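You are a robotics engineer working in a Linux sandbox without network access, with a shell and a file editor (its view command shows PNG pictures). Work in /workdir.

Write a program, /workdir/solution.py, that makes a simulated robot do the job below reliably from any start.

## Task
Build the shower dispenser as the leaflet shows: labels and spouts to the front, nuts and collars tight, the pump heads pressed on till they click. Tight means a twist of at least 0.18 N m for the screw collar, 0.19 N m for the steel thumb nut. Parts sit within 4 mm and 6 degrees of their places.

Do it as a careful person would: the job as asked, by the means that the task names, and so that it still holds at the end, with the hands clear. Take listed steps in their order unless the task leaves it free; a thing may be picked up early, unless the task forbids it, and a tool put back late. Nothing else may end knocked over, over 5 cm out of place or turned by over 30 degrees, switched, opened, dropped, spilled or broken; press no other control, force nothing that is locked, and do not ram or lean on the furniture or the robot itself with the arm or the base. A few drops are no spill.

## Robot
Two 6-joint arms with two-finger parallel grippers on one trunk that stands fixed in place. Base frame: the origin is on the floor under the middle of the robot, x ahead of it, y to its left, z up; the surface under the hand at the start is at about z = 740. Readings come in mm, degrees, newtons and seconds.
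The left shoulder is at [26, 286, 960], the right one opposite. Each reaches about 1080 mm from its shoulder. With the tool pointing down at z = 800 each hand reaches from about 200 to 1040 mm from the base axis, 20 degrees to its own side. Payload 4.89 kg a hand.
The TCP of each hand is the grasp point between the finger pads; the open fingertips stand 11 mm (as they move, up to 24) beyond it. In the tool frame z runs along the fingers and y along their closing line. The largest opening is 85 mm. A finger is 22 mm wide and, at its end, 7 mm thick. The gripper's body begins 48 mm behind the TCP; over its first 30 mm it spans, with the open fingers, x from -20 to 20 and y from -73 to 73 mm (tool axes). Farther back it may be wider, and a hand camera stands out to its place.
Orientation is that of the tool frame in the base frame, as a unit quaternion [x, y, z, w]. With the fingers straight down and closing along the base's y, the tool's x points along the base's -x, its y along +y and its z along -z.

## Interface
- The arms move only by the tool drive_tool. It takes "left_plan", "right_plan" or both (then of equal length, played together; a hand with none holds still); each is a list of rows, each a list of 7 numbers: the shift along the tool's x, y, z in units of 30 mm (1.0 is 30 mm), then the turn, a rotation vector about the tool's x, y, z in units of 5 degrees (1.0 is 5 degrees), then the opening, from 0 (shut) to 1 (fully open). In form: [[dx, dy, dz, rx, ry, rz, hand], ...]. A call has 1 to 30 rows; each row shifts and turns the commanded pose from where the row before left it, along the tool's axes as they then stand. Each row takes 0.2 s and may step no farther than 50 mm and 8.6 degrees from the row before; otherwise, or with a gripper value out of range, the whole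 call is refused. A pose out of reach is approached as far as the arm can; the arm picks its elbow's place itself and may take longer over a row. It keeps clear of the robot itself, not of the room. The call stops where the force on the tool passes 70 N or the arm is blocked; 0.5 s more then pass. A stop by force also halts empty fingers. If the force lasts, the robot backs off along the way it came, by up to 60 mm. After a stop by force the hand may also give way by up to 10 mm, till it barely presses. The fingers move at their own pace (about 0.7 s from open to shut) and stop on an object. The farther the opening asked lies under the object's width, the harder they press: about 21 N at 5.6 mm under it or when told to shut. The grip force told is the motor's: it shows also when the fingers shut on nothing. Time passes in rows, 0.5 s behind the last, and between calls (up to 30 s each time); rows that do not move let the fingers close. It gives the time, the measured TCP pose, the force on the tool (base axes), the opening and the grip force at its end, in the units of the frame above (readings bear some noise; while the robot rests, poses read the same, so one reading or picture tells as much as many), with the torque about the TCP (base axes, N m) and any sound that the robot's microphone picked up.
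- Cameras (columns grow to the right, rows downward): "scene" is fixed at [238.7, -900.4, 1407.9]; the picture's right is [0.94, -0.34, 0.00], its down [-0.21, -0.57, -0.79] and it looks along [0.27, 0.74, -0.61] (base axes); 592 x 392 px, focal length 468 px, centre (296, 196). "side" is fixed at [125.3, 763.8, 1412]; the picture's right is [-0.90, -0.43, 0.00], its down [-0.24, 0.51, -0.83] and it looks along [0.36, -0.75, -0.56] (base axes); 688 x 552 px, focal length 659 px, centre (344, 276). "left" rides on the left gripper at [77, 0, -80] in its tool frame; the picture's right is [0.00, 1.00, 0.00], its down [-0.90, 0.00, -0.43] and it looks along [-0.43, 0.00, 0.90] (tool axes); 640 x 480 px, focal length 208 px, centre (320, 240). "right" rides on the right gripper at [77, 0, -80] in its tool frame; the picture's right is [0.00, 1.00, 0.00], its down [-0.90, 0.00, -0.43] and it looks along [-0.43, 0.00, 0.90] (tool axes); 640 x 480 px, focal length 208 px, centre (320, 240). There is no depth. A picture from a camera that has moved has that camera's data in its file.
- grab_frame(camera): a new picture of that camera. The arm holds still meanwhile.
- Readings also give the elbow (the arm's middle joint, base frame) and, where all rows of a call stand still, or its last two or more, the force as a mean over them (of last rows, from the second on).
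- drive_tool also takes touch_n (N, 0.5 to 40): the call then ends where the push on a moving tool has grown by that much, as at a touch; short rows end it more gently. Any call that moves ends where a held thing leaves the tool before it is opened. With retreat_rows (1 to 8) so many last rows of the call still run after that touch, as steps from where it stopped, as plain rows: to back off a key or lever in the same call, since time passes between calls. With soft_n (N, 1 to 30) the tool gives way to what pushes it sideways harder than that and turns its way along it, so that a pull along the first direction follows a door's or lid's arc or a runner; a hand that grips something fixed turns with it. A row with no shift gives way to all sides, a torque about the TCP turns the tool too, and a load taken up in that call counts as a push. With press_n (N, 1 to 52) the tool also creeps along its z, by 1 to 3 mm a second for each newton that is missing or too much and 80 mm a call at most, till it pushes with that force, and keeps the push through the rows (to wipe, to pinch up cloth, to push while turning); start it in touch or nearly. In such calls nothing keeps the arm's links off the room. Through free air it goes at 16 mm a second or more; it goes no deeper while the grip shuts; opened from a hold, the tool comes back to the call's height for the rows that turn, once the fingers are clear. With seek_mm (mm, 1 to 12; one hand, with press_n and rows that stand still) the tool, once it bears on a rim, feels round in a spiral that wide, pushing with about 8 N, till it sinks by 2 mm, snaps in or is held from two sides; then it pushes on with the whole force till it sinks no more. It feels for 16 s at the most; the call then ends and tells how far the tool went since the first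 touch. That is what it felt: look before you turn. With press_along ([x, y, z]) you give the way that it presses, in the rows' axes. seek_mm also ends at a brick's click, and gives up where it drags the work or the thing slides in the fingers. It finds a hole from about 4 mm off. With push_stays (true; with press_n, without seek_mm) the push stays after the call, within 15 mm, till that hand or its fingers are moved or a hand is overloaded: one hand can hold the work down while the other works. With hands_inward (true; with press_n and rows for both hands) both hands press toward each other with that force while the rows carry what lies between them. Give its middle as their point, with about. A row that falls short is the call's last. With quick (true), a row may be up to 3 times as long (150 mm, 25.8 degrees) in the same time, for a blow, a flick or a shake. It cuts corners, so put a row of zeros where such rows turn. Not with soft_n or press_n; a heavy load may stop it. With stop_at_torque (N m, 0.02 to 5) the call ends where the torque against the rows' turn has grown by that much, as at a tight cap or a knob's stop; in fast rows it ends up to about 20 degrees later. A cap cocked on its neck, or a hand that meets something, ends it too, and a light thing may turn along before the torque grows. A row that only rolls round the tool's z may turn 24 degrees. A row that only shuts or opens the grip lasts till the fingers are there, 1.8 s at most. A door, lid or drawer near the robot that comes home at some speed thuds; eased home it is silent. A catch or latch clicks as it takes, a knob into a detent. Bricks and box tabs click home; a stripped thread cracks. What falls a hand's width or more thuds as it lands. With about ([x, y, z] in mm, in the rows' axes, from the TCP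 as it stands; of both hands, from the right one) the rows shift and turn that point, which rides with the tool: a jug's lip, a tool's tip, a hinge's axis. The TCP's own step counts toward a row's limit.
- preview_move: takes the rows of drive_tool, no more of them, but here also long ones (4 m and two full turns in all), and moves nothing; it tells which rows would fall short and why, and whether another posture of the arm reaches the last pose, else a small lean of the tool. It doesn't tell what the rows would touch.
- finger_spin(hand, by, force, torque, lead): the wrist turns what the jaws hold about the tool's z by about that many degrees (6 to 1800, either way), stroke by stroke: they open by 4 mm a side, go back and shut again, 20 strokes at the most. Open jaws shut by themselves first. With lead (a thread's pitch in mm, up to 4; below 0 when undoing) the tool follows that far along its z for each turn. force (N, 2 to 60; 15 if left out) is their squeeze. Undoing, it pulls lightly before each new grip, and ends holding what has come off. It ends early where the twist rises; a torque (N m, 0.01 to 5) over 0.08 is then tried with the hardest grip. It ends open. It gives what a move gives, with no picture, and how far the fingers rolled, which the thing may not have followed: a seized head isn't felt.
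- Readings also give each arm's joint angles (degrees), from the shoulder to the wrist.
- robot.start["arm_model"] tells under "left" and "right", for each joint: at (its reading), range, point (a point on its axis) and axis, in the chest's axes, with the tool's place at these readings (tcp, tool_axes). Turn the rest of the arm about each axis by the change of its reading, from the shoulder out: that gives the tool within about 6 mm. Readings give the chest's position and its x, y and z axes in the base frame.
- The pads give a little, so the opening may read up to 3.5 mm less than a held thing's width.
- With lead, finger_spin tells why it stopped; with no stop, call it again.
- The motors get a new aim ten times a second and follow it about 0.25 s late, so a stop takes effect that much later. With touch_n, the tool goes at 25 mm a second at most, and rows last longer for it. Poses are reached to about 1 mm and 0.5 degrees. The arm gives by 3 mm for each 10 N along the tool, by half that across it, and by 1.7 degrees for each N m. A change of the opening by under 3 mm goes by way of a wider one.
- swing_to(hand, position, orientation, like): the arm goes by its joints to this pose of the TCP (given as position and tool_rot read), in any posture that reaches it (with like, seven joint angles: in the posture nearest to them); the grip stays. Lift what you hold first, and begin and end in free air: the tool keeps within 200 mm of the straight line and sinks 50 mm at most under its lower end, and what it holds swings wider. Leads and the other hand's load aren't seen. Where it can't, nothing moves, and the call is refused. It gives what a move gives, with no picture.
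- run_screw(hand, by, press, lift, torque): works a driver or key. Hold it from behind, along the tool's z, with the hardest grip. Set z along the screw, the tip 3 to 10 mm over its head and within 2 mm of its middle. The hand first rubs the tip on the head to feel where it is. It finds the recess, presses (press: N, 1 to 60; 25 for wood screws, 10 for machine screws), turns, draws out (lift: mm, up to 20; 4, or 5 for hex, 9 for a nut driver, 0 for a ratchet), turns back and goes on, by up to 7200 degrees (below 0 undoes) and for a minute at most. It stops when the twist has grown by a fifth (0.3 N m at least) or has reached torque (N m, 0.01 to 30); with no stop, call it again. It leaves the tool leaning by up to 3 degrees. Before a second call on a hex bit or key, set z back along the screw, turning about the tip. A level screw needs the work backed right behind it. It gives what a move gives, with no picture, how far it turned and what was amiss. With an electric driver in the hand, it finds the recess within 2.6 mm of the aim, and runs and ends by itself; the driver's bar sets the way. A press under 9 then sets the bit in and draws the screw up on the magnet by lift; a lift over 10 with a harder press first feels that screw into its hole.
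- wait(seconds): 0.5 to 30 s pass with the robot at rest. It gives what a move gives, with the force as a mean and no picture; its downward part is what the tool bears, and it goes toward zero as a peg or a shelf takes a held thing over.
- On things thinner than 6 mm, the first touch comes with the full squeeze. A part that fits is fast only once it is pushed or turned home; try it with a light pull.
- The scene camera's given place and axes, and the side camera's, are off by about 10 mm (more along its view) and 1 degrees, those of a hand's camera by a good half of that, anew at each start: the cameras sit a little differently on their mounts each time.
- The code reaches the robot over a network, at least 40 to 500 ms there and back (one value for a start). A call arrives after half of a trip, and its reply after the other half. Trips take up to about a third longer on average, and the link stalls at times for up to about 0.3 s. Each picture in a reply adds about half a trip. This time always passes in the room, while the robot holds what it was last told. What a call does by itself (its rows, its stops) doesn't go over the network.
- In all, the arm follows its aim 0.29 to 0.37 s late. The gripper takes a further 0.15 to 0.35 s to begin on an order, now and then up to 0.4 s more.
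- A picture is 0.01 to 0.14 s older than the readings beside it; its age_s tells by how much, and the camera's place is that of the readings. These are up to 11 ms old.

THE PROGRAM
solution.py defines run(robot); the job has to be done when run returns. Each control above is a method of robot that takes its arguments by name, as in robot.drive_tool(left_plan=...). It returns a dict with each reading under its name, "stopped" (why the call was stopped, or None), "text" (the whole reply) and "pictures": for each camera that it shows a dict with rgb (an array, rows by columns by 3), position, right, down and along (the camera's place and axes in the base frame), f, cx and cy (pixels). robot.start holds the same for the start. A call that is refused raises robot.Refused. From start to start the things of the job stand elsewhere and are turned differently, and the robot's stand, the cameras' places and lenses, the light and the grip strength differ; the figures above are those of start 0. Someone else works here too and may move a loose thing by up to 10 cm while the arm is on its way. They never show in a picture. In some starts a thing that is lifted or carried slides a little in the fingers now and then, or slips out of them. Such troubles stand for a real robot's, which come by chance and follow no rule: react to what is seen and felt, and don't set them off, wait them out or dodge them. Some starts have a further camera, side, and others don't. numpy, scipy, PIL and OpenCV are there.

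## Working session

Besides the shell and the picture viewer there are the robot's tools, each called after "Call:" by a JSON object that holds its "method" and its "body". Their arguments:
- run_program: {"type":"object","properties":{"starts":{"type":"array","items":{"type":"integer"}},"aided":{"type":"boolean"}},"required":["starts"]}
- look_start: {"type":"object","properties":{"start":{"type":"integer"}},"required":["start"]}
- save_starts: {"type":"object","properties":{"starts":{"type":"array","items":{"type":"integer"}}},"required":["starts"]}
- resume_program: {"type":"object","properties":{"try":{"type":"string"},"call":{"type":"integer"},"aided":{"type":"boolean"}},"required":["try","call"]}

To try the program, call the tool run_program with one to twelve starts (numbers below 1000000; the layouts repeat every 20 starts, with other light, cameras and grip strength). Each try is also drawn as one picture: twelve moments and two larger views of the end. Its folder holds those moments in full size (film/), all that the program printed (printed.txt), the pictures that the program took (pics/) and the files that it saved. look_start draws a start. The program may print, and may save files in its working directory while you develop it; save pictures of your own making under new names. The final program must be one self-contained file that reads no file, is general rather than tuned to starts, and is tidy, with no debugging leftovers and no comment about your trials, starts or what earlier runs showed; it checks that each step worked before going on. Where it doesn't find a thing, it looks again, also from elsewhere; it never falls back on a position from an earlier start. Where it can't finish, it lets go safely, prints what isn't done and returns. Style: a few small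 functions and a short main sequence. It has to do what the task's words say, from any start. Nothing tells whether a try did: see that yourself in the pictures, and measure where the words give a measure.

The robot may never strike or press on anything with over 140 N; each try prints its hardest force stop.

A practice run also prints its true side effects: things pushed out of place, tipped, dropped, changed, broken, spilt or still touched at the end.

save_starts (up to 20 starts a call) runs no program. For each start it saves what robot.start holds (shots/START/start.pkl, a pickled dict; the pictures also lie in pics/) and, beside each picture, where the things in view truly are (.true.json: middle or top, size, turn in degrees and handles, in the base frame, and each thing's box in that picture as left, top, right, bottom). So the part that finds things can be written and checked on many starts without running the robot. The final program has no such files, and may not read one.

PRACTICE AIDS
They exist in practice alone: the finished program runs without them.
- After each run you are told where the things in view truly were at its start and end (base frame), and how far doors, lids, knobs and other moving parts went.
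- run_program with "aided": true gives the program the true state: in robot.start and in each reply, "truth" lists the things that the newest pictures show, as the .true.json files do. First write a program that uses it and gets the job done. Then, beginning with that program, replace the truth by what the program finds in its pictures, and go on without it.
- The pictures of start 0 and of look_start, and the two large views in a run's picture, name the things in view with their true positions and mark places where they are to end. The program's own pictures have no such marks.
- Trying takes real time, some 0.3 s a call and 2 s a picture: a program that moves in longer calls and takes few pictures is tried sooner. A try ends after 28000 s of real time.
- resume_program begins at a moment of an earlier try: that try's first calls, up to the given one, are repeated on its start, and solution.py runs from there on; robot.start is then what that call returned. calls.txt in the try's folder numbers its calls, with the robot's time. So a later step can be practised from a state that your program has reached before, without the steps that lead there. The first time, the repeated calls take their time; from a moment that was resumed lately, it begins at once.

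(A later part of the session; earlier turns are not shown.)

```bash
cd /workdir; grep -n "DROP\|PRINT\|====" runs/029_start182/log.txt | cut -c1-170; awk '/DROP bar/,0' runs/029_start182/log.txt | cut -c1-170 | head -24; awk '/DROP pump/,0' runs/029_start184/log.txt | grep -v touch_n | cut -c1-170 | tail -32
```

```text
6:[138 #51] install ==== bottle orange (731.1,53.2,740.0 y-58.7 t0.0) -> (-78.0, 8) (629.9,15.3,748.0 y-101.6 t0.0)
29:[223 #94] install ==== bottle cream (687.0,273.4,740.0 y-99.4 t0.0) -> (0.0, 8) (613.2,-61.1,748.0 y-101.6 t0.0)
47:[272 #117] DROP bottle (632.2,23.3,885.5 y-78.5 t0.2)
48:[272 #117] PRINT Trouble: the bottle was let fall.
59:[365 #142] PRINT Trouble: the bottle has moved.
103:[589 #230] install ==== bottle green (809.1,288.1,740.0 y-124.5 t0.0) -> (78.0, 8) (598.3,-136.8,748.0 y-101.6 t0.0)
113:[634 #251] DROP bottle (808.7,288.7,885.6 y-122.2 t0.0)
114:[634 #251] PRINT Trouble: the bottle was let fall.
139:[776 #304] install ==== bar grey (510.2,-48.7,752.0 y-89.4 t0.0) -> (0, 93) (613.6,-60.1,833.0 y-101.7 t0.0)
146:[826 #328] DROP bar (614.0,-62.8,889.9 y-101.7 t0.0)
147:[826 #328] PRINT Trouble: the bar was let fall.
174:[1832 #508] PRINT Trouble: no hand can get at the bar.
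197:[2772 #675] PRINT The dispenser is not finished: a bar is not to be found. Fitted so far: bottle, bottle, bottle.
[826 #328] DROP bar (614.0,-62.8,889.9 y-101.7 t0.0)
[826 #328] PRINT Trouble: the bar was let fall.
[826 #328] recover 
[829 #330] find bar
[854 #341] identify bar 150 q 0.34 (573.6,-45.2,765.8 y72.2 t9.9)  err[19.9, 11.4, 2.7] Tyaw -108.0 Ttilt 89
[899 #347] identify bar 30 q 0.31 (576.0,-30.5,771.0 y-107.2 t14.6)  err[21.1, 24.9, 7.9] Tyaw -108.0 Ttilt 89
[939 #353] identify bar 150 q 0.28 (393.8,10.3,739.8 y-90.0 t18.3)  err[-158.9, 66.4, -23.5] Tyaw -108.0 Ttilt 89
[992 #363] identify bar 30 q 0.24 (392.8,21.5,734.7 y90.1 t8.2)  err[-160.6, 77.5, -28.4] Tyaw -108.0 Ttilt 89
[1043 #374] identify bar 150 q 0.39 (800.4,57.2,753.7 y75.7 t70.5)  err[250.2, 112.9, -12.0] Tyaw -108.0 Ttilt 89
[1095 #383] identify bar 30 q 0.36 (798.3,31.6,753.3 y-82.7 t69.2)  err[248.1, 87.3, -12.2] Tyaw -108.0 Ttilt 89
[1144 #393] identify bar 150 q 0.31 (393.0,-233.9,738.7 y90.0 t22.0)  err[-159.5, -177.9, -24.6] Tyaw -108.0 Ttilt 89
[1191 #400] identify bar 30 q 0.23 (393.7,-229.1,733.3 y90.0 t0.4)  err[-160.3, -173.1, -29.7] Tyaw -108.0 Ttilt 89
[1232 #408] identify bar 150 q 0.27 (814.2,-135.4,768.4 y-93.8 t27.2)  err[258.9, -80.8, 4.9] Tyaw -108.0 Ttilt 89
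[1277 #414] identify bar 30 q 0.26 (812.6,-122.7,781.6 y-93.4 t18.1)  err[257.7, -67.5, 18.4] Tyaw -108.0 Ttilt 89
[1324 #424] identify bar 150 q 0.30 (392.8,293.6,739.8 y89.9 t21.9)  err[-159.7, 349.6, -23.5] Tyaw -108.0 Ttilt 89
[1370 #431] identify bar 30 q 0.24 (392.8,299.1,733.6 y90.1 t0.8)  err[-161.3, 355.1, -29.4] Tyaw -108.0 Ttilt 89
[1415 #439] identify bar 150 q 0.22 (830.2,102.1,776.9 y86.6 t17.6)  err[275.6, 159.1, 13.7] Tyaw -108.0 Ttilt 89
[1466 #449] identify bar 150 q 0.27 (393.7,-375.8,741.5 y90.0 t28.4)  err[-158.4, -319.8, -22.0] Tyaw -108.0 Ttilt 89
[1513 #456] identify bar 30 q 0.22 (394.5,-366.3,731.3 y-90.4 t2.9)  err[-159.4, -310.2, -31.7] Tyaw -108.0 Ttilt 89
[1557 #464] identify bar 150 q 0.30 (694.7,-365.7,758.4 y90.1 t64.0)  err[137.1, -309.7, -6.8] Tyaw -108.0 Ttilt 89
[1603 #471] identify bar 30 q 0.29 (659.1,-339.1,749.0 y-90.0 t6.1)  err[105.5, -283.2, -14.0] Tyaw -108.0 Ttilt 89
[1649 #480] identify bar 150 q 0.26 (393.3,361.5,743.3 y89.9 t27.7)  err[-158.8, 417.5, -20.1] Tyaw -108.0 Ttilt 89
[1696 #487] identify bar 30 q 0.23 (394.0,397.9,731.6 y90.4 t2.4)  err[-159.9, 453.8, -31.4] Tyaw -108.0 Ttilt 89
[1744 #495] identify bar 150 q 0.27 (745.4,643.2,853.8 y0.0 t14.1)  err[191.4, 698.2, 90.7] Tyaw -108.0 Ttilt 89
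[1734 #594] regard pump slid 0.0 sc 0 q 0.35 w 7.7 in hand [-6.0, 0.3, 15.6] lean x-33.4 y0.1 turn 0.4 (652.6,-69.0,809.9 y81.5 t0.0) err[-2.6, -3.7, 1.7] Tyaw 97.0 Ttilt
[1740 #598] offer pump rests 1.8 off 0.7
[1746 #602] spot_assembly r8 True sc 0.65 q 0.47 (641.1,-146.2,740.0 y81.7 t0.0) err[0.2, -0.9, -0.2] Tyaw 81.0 Ttilt 0
[1746 #602] confirm pump True sc 0.75 q 0.67 err[-0.6, -2.0, -0.3] Tyaw 97.0 Ttilt 0 yaw 81.7
[1746 #602] install ==== pump light (599.2,-339.5,748.0 y-96.5 t0.0) -> (0.0, 29) (641.1,-146.2,769.0 y81.7 t0.0)
[1752 #605] spot pump r12 True sc 0.65 q 0.76 (599.3,-339.6,748.0 y-95.8 t0.0) err[0.3, 0.4, -0.3] Tyaw -90.0 Ttilt 0
[1752 #605] spot pump r12 True sc 0.62 q 0.89 (599.5,-460.4,748.0 y-88.2 t0.0) err[0.5, -0.4, -0.3] Tyaw -90.0 Ttilt 0
[1752 #605] spot collar r12 True sc 0.69 q 0.76 (477.1,-290.8,740.0 y-88.8 t0.0) err[0.1, 0.2, 0.0] Tyaw 86.0 Ttilt 0
[1752 #605] spot collar r12 True sc 0.44 q 0.75 (512.8,-360.7,740.0 y-89.3 t0.0) err[0.8, 0.3, 0.0] Tyaw -97.0 Ttilt 0
[1752 #605] spot collar r12 True sc 0.76 q 0.69 (429.9,-406.1,740.0 y-90.3 t0.0) err[-0.1, -0.1, 0.0] Tyaw -8.0 Ttilt 0
[1752 #605] grasp right (0.0,0.0,121.0 y90.0 t180.0) w12 hand (599.3,-339.6,869.0 y-5.8 t180.0) twist -0
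[1756 #607] spot pump r12 True sc 0.69 q 0.72 (599.5,-339.7,748.0 y-95.1 t0.0) err[0.5, 0.3, -0.3] Tyaw -90.0 Ttilt 0
[1770 #616] DROP pump (621.5,-261.5,886.0 y-90.7 t0.7)
[1770 #616] PRINT Trouble: the pump was let fall.
[1770 #616] recover 
[1770 #616] find pump
[1780 #622] identify pump 150 q 0.33 (763.0,-380.6,812.7 y91.5 t110.7)  err[143.3, -67.8, -57.8] Tyaw -117.0 Ttilt 90
[1816 #629] identify pump 30 q 0.34 (763.5,-349.7,812.3 y93.3 t116.2)  err[142.6, -39.3, -63.5] Tyaw -117.0 Ttilt 90
[1846 #636] identify pump 150 q 0.22 (639.5,-150.8,773.5 y-0.0 t3.1)  err[-15.5, -81.2, 4.1] Tyaw 97.0 Ttilt 0
[1878 #643] identify pump 150 q 0.31 (752.4,-367.1,759.2 y83.2 t70.4)  err[136.4, -54.0, -69.4] Tyaw -117.0 Ttilt 90
[1913 #649] identify pump 30 q 0.30 (766.3,-378.7,816.9 y96.8 t112.8)  err[142.4, -67.1, -55.7] Tyaw -117.0 Ttilt 90
[1946 #657] identify pump 150 q 0.17 (397.4,-397.1,787.8 y119.7 t115.7)  err[-228.7, 110.4, -47.5] Tyaw -90.0 Ttilt 0
[1980 #664] identify pump 150 q 0.19 (376.0,89.7,775.4 y-101.8 t110.7)  err[-287.8, 101.0, -76.0] Tyaw 97.0 Ttilt 0
[2016 #671] identify pump 150 q 0.21 (747.7,-292.0,769.3 y-83.8 t73.5)  err[135.8, -93.8, -62.4] Tyaw -117.0 Ttilt 90
[2050 #678] identify pump 150 q 0.37 (642.2,-144.7,768.8 y-0.0 t0.0)  err[-10.8, -77.7, -0.5] Tyaw 97.0 Ttilt 0
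[2086 #685] identify pump 30 q 0.35 (643.2,-146.1,768.5 y0.2 t1.6)  err[-11.4, -78.8, -0.8] Tyaw 97.0 Ttilt 0
[2120 #694] identify pump 150 q 0.22 (379.0,54.1,774.6 y97.7 t90.3)  err[-282.2, 181.2, -55.8] Tyaw 97.0 Ttilt 0
[2156 #701] identify pump 150 q 0.14 (652.1,162.3,753.7 y-81.3 t64.6)  err[7.5, 175.2, -50.2] Tyaw 97.0 Ttilt 0
[2191 #708] identify pump 150 q 0.21 (470.3,622.1,802.4 y151.0 t110.8)  err[-232.6, 716.0, -49.1] Tyaw 97.0 Ttilt 0
[2226 #715] identify pump 150 q 0.22 (693.6,681.6,786.5 y-91.1 t121.0)  err[39.4, 696.6, -74.7] Tyaw 97.0 Ttilt 0
[2226 #715] PRINT The dispenser is not finished: a pump is not to be found. Fitted so far: bar, bottle, bottle, bottle, pump, nut, nut.
[2254 #718] cpu 768.865280657
```

View /workdir/runs/029_start182/film.png

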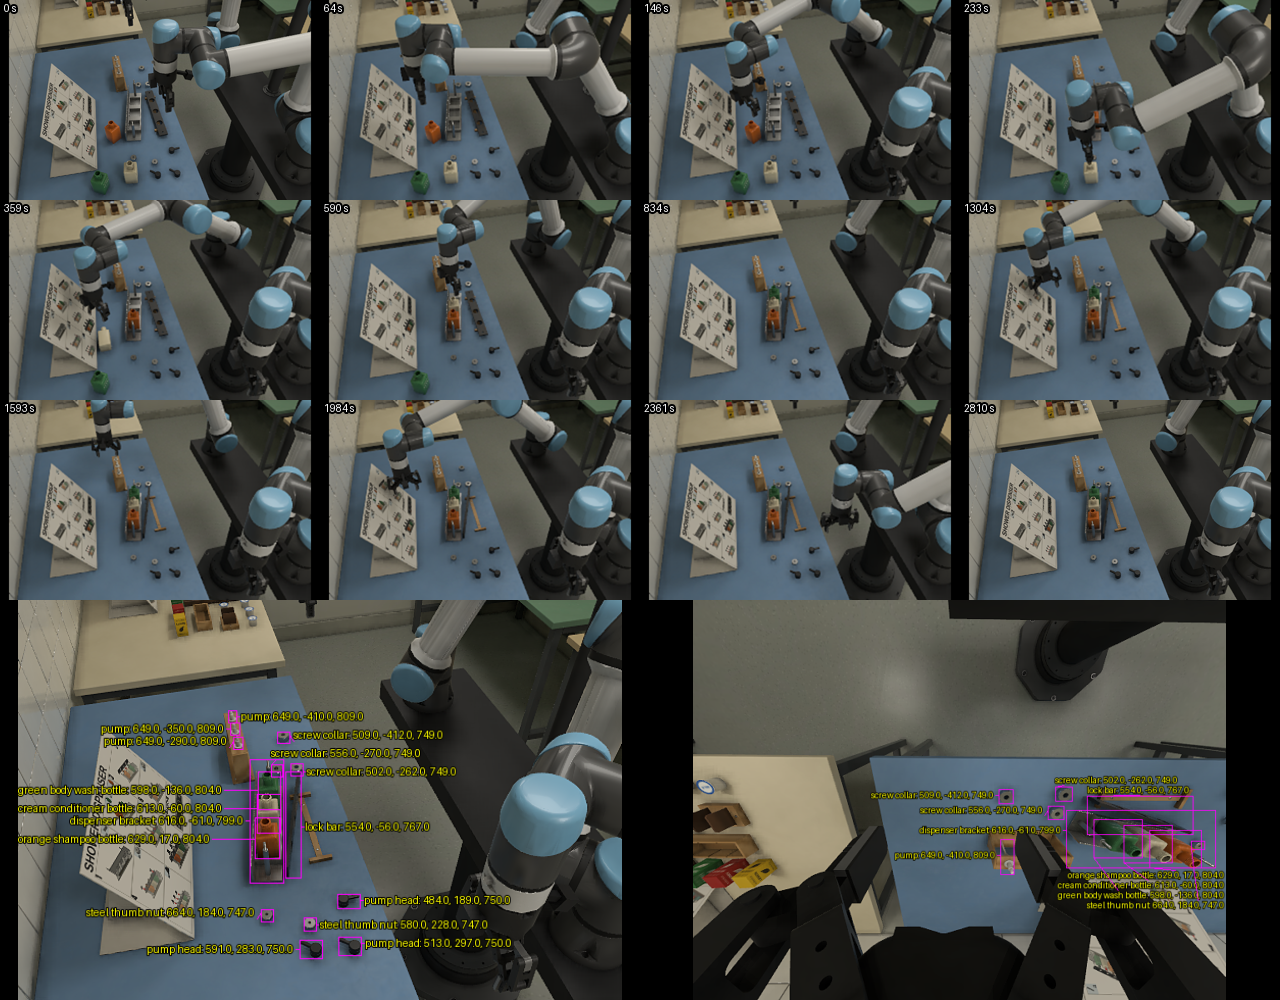

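```bash
cd /workdir; for d in runs/029_*; do echo $d $(stat -c %y $d/pics/* | sort | sed -n '1p;$p' | cut -c12-19) $(stat -c %y $d/log.txt $d/film.png | cut -c12-19) $(tail -1 $d/log.txt); done; du -sh runs; df -h . | tail -1; awk '/DROP pump/,0' runs/029_start184/log.txt | cut -c1-200 | head -32
```

```text
runs/029_start180 00:00:00 00:00:00 04:21:56 00:00:00 [1688 #607] cpu 319.973783057
runs/029_start182 00:00:00 00:00:00 04:51:40 00:00:00 [2810 #679] cpu 1535.153663903
runs/029_start183 00:00:00 00:00:00 05:02:30 00:00:00 [3820 #1169] cpu 1119.877008479
runs/029_start184 00:00:00 00:00:00 04:37:13 00:00:00 [2254 #718] cpu 768.865280657
runs/029_start186 00:00:00 00:00:00 04:23:29 00:00:00 [1733 #719] cpu 174.862835963
runs/029_start188 00:00:00 00:00:00 04:53:58 00:00:00 [3164 #1383] cpu 826.052428125
3.5G	runs
/dev/vda        252G  5.0G   77G   7% /
[1473 #519] DROP pump (624.4,-274.8,898.7 y-75.3 t0.5)
[1473 #519] PRINT Trouble: the pump was let fall.
[1473 #519] recover 
[1473 #519] find pump
[1483 #525] identify pump 150 q 0.32 (765.8,-372.7,799.3 y96.4 t104.8)  err[160.8, 25.7, -25.2] Tyaw -90.0 Ttilt 0
[1518 #532] identify pump 30 q 0.30 (749.7,-370.4,766.6 y88.1 t75.3)  err[152.8, 28.2, -26.9] Tyaw -90.0 Ttilt 0
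[1549 #540] identify pump 150 q 0.23 (377.2,-53.3,759.9 y-97.1 t88.5)  err[-229.3, 226.5, -47.5] Tyaw -90.0 Ttilt 0
[1580 #547] identify pump 150 q 0.30 (754.1,-297.1,777.3 y98.9 t97.3)  err[152.4, 103.1, -39.4] Tyaw -90.0 Ttilt 0
[1610 #553] identify pump 30 q 0.33 (753.5,-307.3,789.3 y91.5 t108.7)  err[152.8, 90.2, -39.1] Tyaw -90.0 Ttilt 0
[1642 #561] identify pump 150 q 0.72 (591.4,-518.0,746.2 y-116.9 t85.6)  err[-0.3, 0.1, 1.8] Tyaw -54.0 Ttilt 84
[1674 #567] identify pump 30 q 0.73 (592.3,-518.2,744.5 y-118.0 t84.4)  err[0.2, 0.4, 1.4] Tyaw -54.0 Ttilt 84
[1695 #569] spot pump r12 True sc 0.01 q 0.71 (592.0,-518.2,744.5 y-117.9 t84.4) err[0.0, 0.3, 1.4] Tyaw -54.0 Ttilt 84
[1695 #569] spot pump r12 True sc 0.68 q 0.68 (599.7,-459.4,748.0 y-88.4 t0.0) err[0.7, 0.6, -0.3] Tyaw -90.0 Ttilt 0
[1695 #569] spot collar r12 True sc 0.54 q 0.65 (512.6,-360.3,740.0 y-89.5 t0.0) err[0.6, 0.7, 0.0] Tyaw -97.0 Ttilt 0
[1695 #569] grasp right (-12.6,0.0,127.9 y0.0 t144.0) w12 hand (534.1,-630.1,769.5 y-117.9 t131.6) twist -50
[1700 #571] spot pump r12 True sc 0.54 q 0.69 (591.9,-519.2,744.5 y-117.8 t84.4) err[0.0, -0.7, 1.4] Tyaw -54.0 Ttilt 84
[1704 #573]     r  {'touch_n': 8} [533.5, -630.2, 769.7] F [-0.9, -1.1, 0.2] w 24.1 
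[1709 #578]     r  {'touch_n': 20} [533.3, -632.4, 780.6] F [-0.3, 0.3, -1.1] w 7.7 
[1721 #583] spot_assembly r8 True sc 0.59 q 0.69 (640.7,-145.9,740.0 y81.5 t0.0) err[-0.3, -0.6, -0.2] Tyaw 81.0 Ttilt 0
[1723 #585] regard pump slid 1.2 sc 0 q 0.35 w 7.7 in hand [-6.0, 0.3, 15.6] lean x-33.4 y0.1 turn 0.4 (653.5,-66.7,890.3 y81.4 t0.0) err[-2.6, -4.0, 2.0] Tyaw 97.0 Ttilt 3
[1726 #588] regard pump slid 0.0 sc 0 q 0.31 w 7.7 in hand [-6.0, 0.3, 15.6] lean x-33.4 y0.1 turn 0.4 (652.3,-67.8,866.0 y81.4 t0.3) err[-2.8, -3.0, 1.7] Tyaw 97.0 Ttilt 3
[1728 #589]     r  {'touch_n': 5} [650.8, -82.5, 981.7] F [0.1, -0.6, 0.0] w 7.7 
[1729 #590]     r  {'touch_n': 5} [651.2, -83.6, 968.1] F [0.2, 1.1, 0.1] w 7.7 
[1731 #591]     r  {'touch_n': 5} [650.6, -82.0, 955.0] F [0.4, -0.7, -0.2] w 7.7 
[1733 #592]     r  {'touch_n': 5} [650.4, -82.2, 942.5] F [0.3, 0.0, -1.1] w 7.7 
[1734 #594] regard pump slid 0.0 sc 0 q 0.35 w 7.7 in hand [-6.0, 0.3, 15.6] lean x-33.4 y0.1 turn 0.4 (652.6,-69.0,809.9 y81.5 t0.0) err[-2.6, -3.7, 1.7] Tyaw 97.0 Ttilt 3
[1736 #595]     r  {'touch_n': 5} [650.7, -84.5, 929.3] F [0.6, 0.0, -0.5] w 7.7 
[1737 #596]     r  {'touch_n': 5} [650.1, -82.2, 920.0] F [-0.5, -1.4, -0.6] w 7.7 
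[1738 #597]     r  {'touch_n': 5} [651.1, -81.9, 907.7] F [-0.3, 0.0, 0.4] w 7.7 
[1740 #598]     r  {'touch_n': 5} [650.7, -82.5, 900.9] F [0.5, -1.3, 0.2] w 7.7 stopped in row 3 (right hand): TOUCH
[1740 #598] offer pump rests 1.8 off 0.7
[1746 #602] spot_assembly r8 True sc 0.65 q 0.47 (641.1,-146.2,740.0 y81.7 t0.0) err[0.2, -0.9, -0.2] Tyaw 81.0 Ttilt 0
```

```bash
cd /workdir; awk '/DROP collar/,0' runs/029_start188/log.txt | grep -v "touch_n\|spot \(head\|nut\)" | cut -c1-190 | head -75
```

```text
[1337 #605] DROP collar (675.9,99.7,950.2 y-82.3 t0.2)
[1337 #605] PRINT Trouble: the collar was let fall.
[1337 #605] recover 
[1337 #605] find collar
[1355 #614] identify collar 150 q 0.72 (568.9,-9.5,757.1 y0.2 t178.1)  err[-0.3, -0.4, -0.9] Tyaw -170.0 Ttilt 180
[1393 #623] identify collar 30 q 0.86 (568.9,-9.4,757.9 y62.1 t179.0)  err[-0.3, -0.5, -0.1] Tyaw -170.0 Ttilt 180
[1412 #625] spot collar r12 True sc 0.03 q 0.86 (569.1,-9.0,757.9 y62.1 t179.0) err[-0.1, -0.0, -0.1] Tyaw -170.0 Ttilt 180
[1412 #625] relay 
[1412 #625] grasp left (12.9,0.1,-5.8 y180.0 t54.0) w33 hand (563.1,-20.3,763.8 y-117.9 t126.7) twist -62
[1429 #630] spot collar r12 True sc 0.03 q 0.71 (569.8,-9.7,757.9 y62.1 t179.0) err[0.7, -0.7, -0.1] Tyaw -170.0 Ttilt 180
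[1437 #637] set_down (517.0,34.5,756.5 y150.0 t90.0) hand (512.8,36.7,769.9 y-29.9 t144.3) twist -3
[1442 #639] regard collar slid 0.1 sc 0 q 0.78 w 32.5 in hand [-17.1, 0.2, 28.9] lean x-46.6 y-0.1 turn 180.0 (517.0,34.4,830.7 y149.9 t90.1) err[-0.2, -0.1, 0.7] Tyaw -118.0 Ttilt 91
[1444 #642] regard collar slid 0.0 sc 0 q 0.77 w 32.5 in hand [-17.1, 0.2, 28.9] lean x-46.6 y-0.1 turn 180.0 (517.4,34.4,804.6 y149.9 t90.0) err[0.2, 0.8, 0.7] Tyaw -119.0 Ttilt 91
[1450 #647] regard collar slid 0.1 sc 0 q 0.66 w 32.5 in hand [-17.1, 0.2, 29.0] lean x-46.6 y-0.1 turn 180.0 (517.3,34.2,776.5 y149.9 t90.0) err[-0.9, 0.7, -0.5] Tyaw -119.0 Ttilt 91
[1452 #649] offer collar rests -0.1 off 0.5
[1456 #651] find collar
[1467 #657] identify collar 150 q 0.80 (520.6,40.0,755.8 y-28.2 t89.5)  err[-0.5, -0.3, -1.2] Tyaw -119.0 Ttilt 90
[1497 #663] identify collar 30 q 0.77 (520.5,40.1,755.0 y-28.6 t89.8)  err[-0.6, -0.2, -2.0] Tyaw -119.0 Ttilt 90
[1516 #665] spot collar r12 True sc 0.02 q 0.7 (520.5,39.9,755.0 y-28.0 t89.8) err[-0.5, -0.4, -2.0] Tyaw -119.0 Ttilt 90
[1516 #665] relay 
[1516 #665] grasp left (-15.9,-0.0,9.0 y0.0 t90.0) w33 hand (528.3,35.5,770.9 y-28.0 t179.2) twist -1
[1521 #667] spot collar r12 True sc 0.02 q 0.62 (521.1,40.2,755.0 y-27.6 t89.8) err[0.0, -0.0, -2.0] Tyaw -119.0 Ttilt 90
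[1530 #674] set_down (547.0,-25.5,756.5 y-30.0 t90.0) hand (554.5,-30.0,772.5 y-30.0 t180.0) twist 1
[1531 #676] regard collar slid 0.0 sc 0 q 0.74 w 32.9 in hand [-17.1, 0.1, 16.0] lean x-57.3 y0.0 turn 0.1 (547.6,-26.5,829.7 y-29.9 t90.0) err[0.4, -0.0, -1.3] Tyaw -120.0 Ttilt 90
[1538 #684] regard collar slid 0.0 sc 0 q 0.74 w 32.9 in hand [-17.1, 0.1, 16.0] lean x-57.3 y0.0 turn 0.1 (547.5,-26.0,804.2 y-29.9 t89.9) err[1.3, -0.5, -1.7] Tyaw -120.0 Ttilt 90
[1549 #695] regard collar slid 0.0 sc 0 q 0.77 w 32.9 in hand [-17.1, 0.1, 16.0] lean x-57.3 y0.0 turn 0.1 (547.1,-26.2,776.5 y-30.3 t90.4) err[0.9, -0.8, -1.6] Tyaw -119.0 Ttilt 90
[1552 #697] offer collar rests -1.4 off 0.3
[1555 #699] find collar
[1573 #709] identify collar 150 q 0.47 (565.1,-13.5,759.8 y-152.2 t150.9)  err[0.7, 1.7, -5.1] Tyaw 60.0 Ttilt 90
[1603 #715] identify collar 30 q 0.76 (553.1,-13.3,756.6 y-30.3 t89.3)  err[-0.1, 0.2, -0.3] Tyaw 60.0 Ttilt 90
[1621 #717] spot collar r12 True sc 0.02 q 0.75 (552.9,-12.9,756.6 y-30.2 t89.3) err[-0.3, 0.6, -0.3] Tyaw 60.0 Ttilt 90
[1621 #717] relay 
[1621 #717] grasp left (-15.9,0.0,9.0 y-0.0 t90.0) w33 hand (560.5,-17.4,772.6 y-30.2 t179.3) twist -1
[1634 #722] spot collar r12 True sc 0.02 q 0.61 (552.8,-13.3,756.6 y-29.8 t89.3) err[-0.3, 0.3, -0.3] Tyaw 60.0 Ttilt 90
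[1643 #729] set_down (576.1,32.3,756.5 y-15.0 t90.0) hand (584.7,29.7,772.0 y-14.8 t180.0) twist 10
[1644 #731] regard collar slid 0.0 sc 0 q 0.79 w 32.7 in hand [-17.0, 0.4, 15.3] lean x-57.3 y-0.2 turn -0.3 (576.9,31.9,829.7 y-15.1 t90.1) err[-0.4, 0.6, 0.7] Tyaw 73.0 Ttilt 91
[1648 #736] regard collar slid 0.0 sc 0 q 0.77 w 32.7 in hand [-17.0, 0.4, 15.3] lean x-57.3 y-0.2 turn -0.3 (576.3,32.5,804.5 y-15.2 t90.1) err[0.0, 0.2, 0.5] Tyaw 72.0 Ttilt 91
[1659 #747] regard collar slid 0.0 sc 0 q 0.77 w 32.7 in hand [-17.0, 0.4, 15.3] lean x-57.3 y-0.2 turn -0.3 (576.9,32.8,776.6 y-14.7 t90.1) err[-0.4, 0.5, 0.6] Tyaw 73.0 Ttilt 91
[1662 #749] offer collar rests 0.1 off 0.5
[1665 #751] find collar
[1675 #757] identify collar 150 q 0.69 (574.1,26.1,756.3 y-16.8 t90.7)  err[-0.3, -0.5, -0.8] Tyaw 75.0 Ttilt 90
[1705 #763] identify collar 30 q 0.69 (573.9,26.2,756.5 y-14.7 t90.3)  err[-0.4, -0.1, -0.6] Tyaw 75.0 Ttilt 90
[1724 #765] spot collar r12 True sc 0.02 q 0.7 (573.7,26.1,756.5 y-15.1 t90.3) err[-0.6, -0.3, -0.6] Tyaw 75.0 Ttilt 90
[1724 #765] relay 
[1724 #765] grasp left (-15.9,-0.0,9.0 y0.0 t90.0) w33 hand (582.5,23.6,772.3 y-15.1 t179.6) twist 10
[1726 #767] spot collar r12 True sc 0.02 q 0.61 (574.3,26.8,756.5 y-14.6 t90.3) err[0.0, 0.5, -0.6] Tyaw 75.0 Ttilt 90
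[1737 #775] set_down (516.1,92.3,756.5 y-15.0 t90.0) hand (524.8,89.8,772.7 y-15.2 t179.2) twist 7
[1738 #777] regard collar slid 0.0 sc 0 q 0.79 w 32.9 in hand [-16.7, 0.1, 16.4] lean x-57.3 y0.2 turn 0.4 (515.7,92.6,828.7 y-14.6 t90.0) err[0.4, 0.3, -0.3] Tyaw 112.0 Ttilt 90
[1744 #785] regard collar slid 0.0 sc 0 q 0.69 w 32.9 in hand [-16.7, 0.1, 16.3] lean x-57.3 y0.2 turn 0.4 (516.2,91.6,804.7 y-15.1 t90.0) err[-0.1, 0.2, -0.3] Tyaw 111.0 Ttilt 90
[1750 #790] regard collar slid 0.0 sc 0 q 0.79 w 32.9 in hand [-16.7, 0.1, 16.4] lean x-57.3 y0.2 turn 0.4 (516.0,91.9,776.2 y-15.1 t90.0) err[0.7, -0.4, -0.8] Tyaw 112.0 Ttilt 90
[1752 #792] offer collar rests -0.3 off 0.6
[1756 #794] find collar
[1766 #800] identify collar 150 q 0.73 (516.9,96.0,757.3 y-15.1 t90.7)  err[-0.4, -0.3, 0.2] Tyaw 75.0 Ttilt 90
[1799 #806] identify collar 30 q 0.72 (516.9,95.8,756.4 y-16.1 t90.7)  err[-0.5, -0.7, -0.7] Tyaw 75.0 Ttilt 90
[1799 #806] PRINT Trouble: no hand can bring the collar to its place.
[1799 #806] recover 
[1819 #808] find collar
[1831 #814] identify collar 150 q 0.80 (516.9,95.5,756.7 y-14.3 t90.3)  err[-0.4, -0.7, -0.3] Tyaw 75.0 Ttilt 90
[1862 #820] identify collar 30 q 0.77 (517.2,95.8,756.1 y-14.8 t90.8)  err[-0.1, -0.5, -1.0] Tyaw 75.0 Ttilt 90
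[1882 #822] spot collar r12 True sc 0.01 q 0.79 (517.1,96.4,756.1 y-16.9 t90.8) err[-0.3, -0.2, -1.0] Tyaw 75.0 Ttilt 90
[1882 #822] relay 
[1882 #822] grasp left (-15.9,0.0,9.0 y0.0 t90.0) w33 hand (525.9,93.9,771.9 y-16.9 t179.0) twist 4
[1888 #824] spot collar r12 True sc 0.65 q 0.63 (517.7,96.3,756.1 y-16.4 t90.8) err[0.3, -0.2, -1.0] Tyaw 75.0 Ttilt 90
[1897 #832] set_down (547.0,-85.5,756.5 y-30.0 t90.0) hand (554.7,-90.1,772.3 y-30.3 t179.6) twist 5
[1900 #835] regard collar slid 0.0 sc 0 q 0.70 w 32.0 in hand [-17.0, 0.3, 15.9] lean x-57.3 y0.3 turn -0.2 (547.5,-85.2,829.8 y-30.1 t89.8) err[0.3, 0.3, -0.2] Tyaw 64.0 Ttilt 89
[1906 #843] regard collar slid 0.0 sc 0 q 0.75 w 32.0 in hand [-17.0, 0.3, 15.8] lean x-57.3 y0.3 turn -0.2 (547.1,-84.8,804.2 y-30.1 t90.1) err[-0.1, 0.7, -0.8] Tyaw 63.0 Ttilt 89
[1912 #848] regard collar slid 0.0 sc 0 q 0.72 w 32.0 in hand [-17.0, 0.3, 15.8] lean x-57.3 y0.3 turn -0.2 (546.7,-84.9,777.3 y-30.1 t89.9) err[0.5, 0.5, -0.7] Tyaw 64.0 Ttilt 89
[1915 #850] offer collar rests -0.7 off 0.5
[1918 #852] find collar
[1935 #862] identify collar 150 q 0.74 (547.1,-85.9,756.0 y-29.5 t89.5)  err[-0.1, 0.6, 0.1] Tyaw 60.0 Ttilt 90
[1966 #868] identify collar 30 q 0.75 (547.1,-85.7,755.7 y-30.1 t89.6)  err[-0.1, 0.7, -0.2] Tyaw 60.0 Ttilt 90
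[1987 #870] spot collar r12 True sc 0.02 q 0.82 (547.7,-84.9,755.7 y-29.7 t89.6) err[0.5, 1.6, -0.2] Tyaw 60.0 Ttilt 90
[1987 #870] spot collar r12 True sc 0.54 q 0.73 (482.4,-254.8,740.0 y-110.9 t0.0) err[0.4, 0.2, 0.0] Tyaw 78.0 Ttilt 0
[1987 #870] relay 
[1987 #870] grasp right (-12.9,-0.0,18.3 y180.0 t126.0) w33 hand (563.1,-94.8,768.7 y150.3 t144.2) twist 148
```

```bash
cd /workdir; grep -B8 -A22 "head has moved" runs/029_start186/log.txt | cut -c1-190; echo; grep -B11 -A8 "bottle has moved" runs/029_start182/log.txt | cut -c1-190; echo; grep -B5 -A3 "met something" runs/029_start188/log.txt | cut -c1-190
```

```text
[1557 #629]     l  {'touch_n': 8} [720.9, 3.7, 912.3] F [0.3, -0.6, 0.4] w 44.5 
[1564 #634]     l  {'touch_n': 19} [721.5, 3.8, 907.8] F [-3.1, 2.4, 14.1] w 24.5 heard: snap
[1569 #638] spot_assembly r8 True sc 0.6 q 0.57 (720.0,4.1,740.0 y86.4 t0.0) err[0.1, 0.2, -0.2] Tyaw 87.0 Ttilt 0
[1569 #638] confirm head True sc 0.71 q 0.8 err[-0.3, 0.4, -0.4] Tyaw 87.0 Ttilt 1 yaw 86.4
[1569 #638] install ==== head grey (567.8,201.6,740.0 y123.9 t0.0) -> (-78.0, 141) (715.2,-73.7,881.0 y86.4 t0.0)
[1582 #644] spot head r12 True sc 0.57 q 0.91 (568.0,202.0,740.0 y124.1 t0.0) err[0.7, 0.6, -0.4] Tyaw 124.0 Ttilt 0
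[1582 #644] grasp right (0.0,0.0,26.6 y-90.0 t180.0) w24 hand (568.0,202.0,766.6 y34.1 t180.0) twist -7
[1585 #646] spot head r12 False sc 0.0 q None (568.0,202.0,740.0 y124.1 t0.0) err[49.7, 58.6, -0.4] Tyaw 120.0 Ttilt 0
[1585 #646] PRINT Trouble: the head has moved.
[1585 #646] recover 
[1589 #648] find head
[1609 #658] identify head 150 q 0.85 (513.0,139.4,741.0 y120.2 t3.3)  err[-0.1, -0.2, 1.2] Tyaw 119.0 Ttilt 0
[1641 #664] identify head 30 q 0.85 (512.7,139.2,740.8 y119.8 t1.8)  err[0.1, -0.1, 0.3] Tyaw 119.0 Ttilt 0
[1668 #671] spot head r12 True sc 0.57 q 0.92 (513.3,139.7,740.0 y119.3 t0.0) err[0.5, 0.5, -0.4] Tyaw 119.0 Ttilt 0
[1668 #671] grasp right (0.0,0.0,26.6 y-75.0 t180.0) w24 hand (513.3,139.7,766.6 y44.3 t180.0) twist 4
[1670 #673] spot head r12 True sc 0.67 q 0.85 (513.1,139.4,740.0 y119.8 t0.0) err[0.2, 0.3, -0.4] Tyaw 119.0 Ttilt 0
[1675 #676]     r  {'touch_n': 8} [511.2, 138.9, 768.7] F [0.9, 0.5, -0.4] w 44.0 
[1682 #682]     r  {'touch_n': 20} [513.6, 138.9, 776.6] F [-1.2, 0.0, 0.4] w 24.6 
[1688 #687] spot_assembly r8 True sc 0.54 q 0.51 (719.8,5.0,740.0 y86.5 t0.0) err[-0.2, 1.1, -0.2] Tyaw 87.0 Ttilt 0
[1691 #689] regard head slid 0.0 sc 0 q 0.74 w 24.6 in hand [-0.0, 0.1, 0.8] lean x-0.2 y0.3 turn -74.9 (714.9,-73.2,918.2 y86.3 t0.6) err[0.6, 0.0, -1.2] Tyaw 86.0 Ttilt 0
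[1699 #697] regard head slid 0.0 sc 0 q 0.66 w 24.6 in hand [-0.0, 0.1, 0.7] lean x-0.2 y0.3 turn -74.9 (715.6,-73.0,895.5 y86.8 t0.0) err[0.3, 0.4, -0.9] Tyaw 87.0 Ttilt 0
[1702 #698]     r  {'touch_n': 5} [715.7, -73.8, 913.0] F [0.3, -0.4, -1.8] w 24.6 stopped in row 5 (right hand): TOUCH
[1702 #698] offer head rests 4.8 off 1.0
[1705 #700] grasp right (0.0,0.0,26.6 y-74.9 t180.0) w24 hand (715.0,-72.9,912.6 y11.7 t180.0) twist -6
[1707 #702] spot head r12 True sc 0.69 q 0.76 (714.9,-73.8,886.0 y86.7 t0.0) err[-0.4, 0.5, -0.4] Tyaw 86.0 Ttilt 0
[1711 #704]     r  {'touch_n': 8} [714.4, -73.6, 913.0] F [0.2, -1.0, -0.1] w 44.0 
[1720 #712]     r  {'touch_n': 19} [714.8, -73.4, 908.0] F [-2.2, -1.7, 15.0] w 24.6 heard: snap
[1726 #716] spot_assembly r8 True sc 0.5 q 0.51 (719.6,4.5,740.0 y86.6 t0.0) err[-0.4, 0.6, -0.2] Tyaw 87.0 Ttilt 0
[1726 #716] confirm head True sc 0.67 q 0.75 err[-0.4, 0.9, -0.4] Tyaw 86.0 Ttilt 0 yaw 86.6
[1726 #716] PRINT The dispenser is built.
[1733 #719] cpu 174.862835963

[272 #117] PRINT Trouble: the bottle was let fall.
[272 #117] recover 
[272 #117] find bottle
[282 #123] identify bottle 150 q 0.78 (774.2,116.0,767.4 y-91.6 t90.9)  err[-0.3, -0.3, 1.5] Tyaw -2.0 Ttilt 90
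[320 #130] identify bottle 30 q 0.79 (774.4,115.8,764.7 y-91.7 t89.6)  err[-0.2, -0.4, 0.0] Tyaw -2.0 Ttilt 90
[354 #137] spot_assembly r8 True sc 0.78 q 0.67 (613.9,-60.4,740.0 y-101.6 t0.0) err[-0.2, 0.2, -0.2] Tyaw -102.0 Ttilt 0
[359 #140] spot bottle r12 True sc 0.78 q 0.9 (775.6,115.2,764.7 y-91.9 t89.6) err[0.7, -1.0, 0.0] Tyaw -2.0 Ttilt 90
[359 #140] spot nut r12 True sc 0.79 q 0.92 (664.3,183.9,740.0 y-89.4 t0.0) err[0.3, -0.1, 0.0] Tyaw -114.0 Ttilt 0
[359 #140] relay 
[359 #140] grasp right (-15.1,0.0,72.9 y180.0 t126.0) w50 hand (772.3,42.5,780.2 y88.1 t144.2) twist 70
[365 #142] spot bottle r12 False sc 0.79 q 0.11 (775.6,115.2,764.7 y-91.9 t89.6) err[44.7, -60.0, 0.0] Tyaw 3.0 Ttilt 90
[365 #142] PRINT Trouble: the bottle has moved.
[365 #142] recover 
[370 #144] find bottle
[390 #153] identify bottle 150 q 0.78 (726.1,174.8,765.1 y-86.9 t88.6)  err[0.1, -0.4, 1.4] Tyaw 3.0 Ttilt 90
[427 #159] identify bottle 30 q 0.75 (726.1,175.2,765.9 y-87.0 t90.1)  err[-0.0, 0.0, 0.8] Tyaw 3.0 Ttilt 90
[452 #163] spot_assembly r8 True sc 0.77 q 0.67 (613.4,-60.5,740.0 y-101.6 t0.0) err[-0.6, 0.1, -0.2] Tyaw -102.0 Ttilt 0
[457 #166] spot bottle r12 True sc 0.77 q 0.86 (726.8,175.2,765.9 y-87.4 t90.1) err[0.3, 0.0, 0.8] Tyaw 3.0 Ttilt 90
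[457 #166] spot bottle r12 True sc 0.52 q 0.6 (809.1,288.1,740.0 y-124.5 t0.0) err[0.1, 1.1, 0.2] Tyaw -121.0 Ttilt 0
[457 #166] spot nut r12 True sc 0.83 q 0.84 (579.9,227.5,740.0 y-89.8 t0.0) err[-0.1, -0.5, 0.0] Tyaw -99.0 Ttilt 0

[1987 #870] spot collar r12 True sc 0.54 q 0.73 (482.4,-254.8,740.0 y-110.9 t0.0) err[0.4, 0.2, 0.0] Tyaw 78.0 Ttilt 0
[1987 #870] relay 
[1987 #870] grasp right (-12.9,-0.0,18.3 y180.0 t126.0) w33 hand (563.1,-94.8,768.7 y150.3 t144.2) twist 148
[1997 #873] spot collar r12 True sc 0.54 q 0.73 (547.1,-86.5,755.7 y-29.1 t89.6) err[-0.0, 0.1, -0.2] Tyaw 60.0 Ttilt 90
[2000 #875]     r  {'touch_n': 8} [562.9, -96.3, 797.4] F [-0.4, 0.3, -0.1] w 45.1 stopped in row 5 (right hand): TOUCH
[2000 #875] PRINT Trouble: the fingers have met something.
[2000 #875] recover 
[2003 #877] find collar
[2018 #884] identify collar 150 q 0.76 (547.1,-85.9,756.3 y-30.5 t89.7)  err[-0.1, 0.5, 0.4] Tyaw 60.0 Ttilt 90
```

```bash
cd /workdir; grep -h "left the tool" runs/*/log.txt | grep -v PRINT | cut -c1-150 | tail -30; cat tp2.py | head -50
```

```text
[149 #71]     l  {} [547.0, 86.7, 981.4] F [-0.3, 1.0, 0.5] w 0.3 stopped in row 10 (left hand): the held thing left the tool; the commanded pose is n
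[217 #114]     l  {} [646.7, 87.7, 972.0] F [0.2, 1.3, -0.3] w 0.1 heard: thud | stopped in row 8 (left hand): the held thing left the tool; the comma
[665 #462]     l  {} [648.2, -87.2, 972.6] F [0.7, 0.1, 0.3] w 0.0 heard: thud | stopped in row 8 (left hand): the held thing left the tool; the comma
[424 #281]     r  {} [501.7, -261.6, 821.6] F [-0.9, 0.0, 0.2] w 0.2 stopped in row 5 (right hand): the held thing left the tool; the commanded pose i
[774 #401]     l  {} [680.2, 0.6, 977.6] F [-0.4, -0.2, -0.2] w 19.6 heard: thud | stopped in row 7 (left hand): the held thing left the tool; the com
[128 #58]     l  {} [680.0, 426.0, 795.3] F [0.0, -0.9, -0.1] w 0.1 stopped in row 1 (left hand): the held thing left the tool; the commanded pose is 
[312 #175]     r  {} [699.4, -199.1, 971.2] F [1.0, -0.4, 0.3] w 0.0 stopped in row 9 (right hand): the held thing left the tool; the commanded pose i
[622 #406]     l  {} [646.4, 303.1, 976.7] F [-0.7, 2.1, -0.9] w 0.0 heard: thud | stopped in row 8 (left hand): the held thing left the tool; the com
[211 #104]     l  {} [714.1, 146.7, 950.2] F [0.4, -1.0, -0.2] w 0.0 stopped in row 3 (left hand): the held thing left the tool; the commanded pose is
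[248 #124]     l  {} [713.7, 251.9, 858.8] F [-0.4, -0.4, 0.1] w 23.7 stopped in row 3 (left hand): the held thing left the tool; the commanded pose i
[312 #158]     l  {} [712.2, 250.5, 968.6] F [-0.1, -0.8, -0.5] w 0.0 stopped in row 3 (left hand): the held thing left the tool; the commanded pose i
[1276 #567]     r  {} [611.6, -132.2, 978.0] F [0.3, 0.5, 0.2] w 0.0 stopped in row 6 (right hand): the held thing left the tool; the commanded pose i
[149 #66]     r  {} [564.6, 182.3, 976.3] F [0.0, 0.9, 0.1] w 0.0 stopped in row 3 (right hand): the held thing left the tool; the commanded pose is n
[322 #179]     r  {} [600.2, -19.1, 965.7] F [0.5, 0.1, 0.5] w 0.0 heard: thud | stopped in row 8 (right hand): the held thing left the tool; the comm
[480 #214]     l  {} [545.1, 477.4, 969.5] F [-0.2, 0.1, -0.7] w 0.0 stopped in row 3 (left hand): the held thing left the tool; the commanded pose is
[421 #158]     r  {} [700.0, -98.1, 940.5] F [0.1, 0.1, -0.6] w 0.1 stopped in row 15 (right hand): the held thing left the tool; the commanded pose i
[465 #197]     r  {} [562.7, -209.6, 858.2] F [0.0, 0.1, 0.5] w 23.8 stopped in row 3 (right hand): the held thing left the tool; the commanded pose i
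[1682 #604]     l  {} [542.2, -137.7, 1012.1] F [0.7, -0.9, 0.1] w 0.2 stopped in row 1 (left hand): the held thing left the tool; the commanded pose 
[1741 #607]     r  {} [663.0, -267.9, 879.0] F [-0.1, 0.0, 0.4] w 0.0 heard: thud | stopped in row 1 (right hand): the held thing left the tool; the c
import sys,time
from fd6 import *
cache=pickle.load(open('fall.pkl','rb'))
class R: start=pickle.load(open('shots/0/start.pkl','rb'))
for r in drops():
    if r['id'] not in cache or r['kind'] not in sys.argv[1].split(','): continue
    b=Bench(R);b.things=known(r,cache);k,c,p=cache[r['id']];part=Thing(k,p,c);b.things.append(part);b.bracket=b.all('bracket')[0]
    if tilt_of(p)<8: continue
    t0=time.time();W=takes(b,part,p);t1=time.time()
    def d(arm,hand): return f"{arm.name[0]} tilt{180-tilt_of(hand):.0f} cam{hand[2,0]:+.1f} tw{arm.twist(hand):.0f} sp{arm.spare(hand):.0f}"
    out=f"{r['id']} {k} at {part.middle[:3,3].round()} t{tilt_of(p):.0f}: {len(W)} takes best {W[0][0] if W else 0:.1f} {t1-t0:.1f}s"
    if k=='pump':
        for x in POCKETS:
            rt=plan(b,part,p,b.seat((x,29)));out+=' | '+(rt and d(rt.arm,p@rt.hold.pose)+' -> '+d(rt.arm,b.seat((x,29))@rt.goal@rt.hold.pose) or 'None')
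    rt=next(detours(b,part),None)
    if rt: out+=f" || {[w[0] for w in W if w[2] is rt.hold and w[1] is rt.arm] and 0 or rate(b,rt.arm,part,p@rt.hold.pose,rt.hold.wide):.1f} {d(rt.arm,p@rt.hold.pose)} -> {d(rt.arm,rt.goal@rt.hold.pose)} f{rt.hold.flaw*5:.0f} lands {rt.goal[:2,3].round()} t{tilt_of(rt.goal):.0f}"
    print(out,f'{time.time()-t1:.1f}s',flush=True)
```

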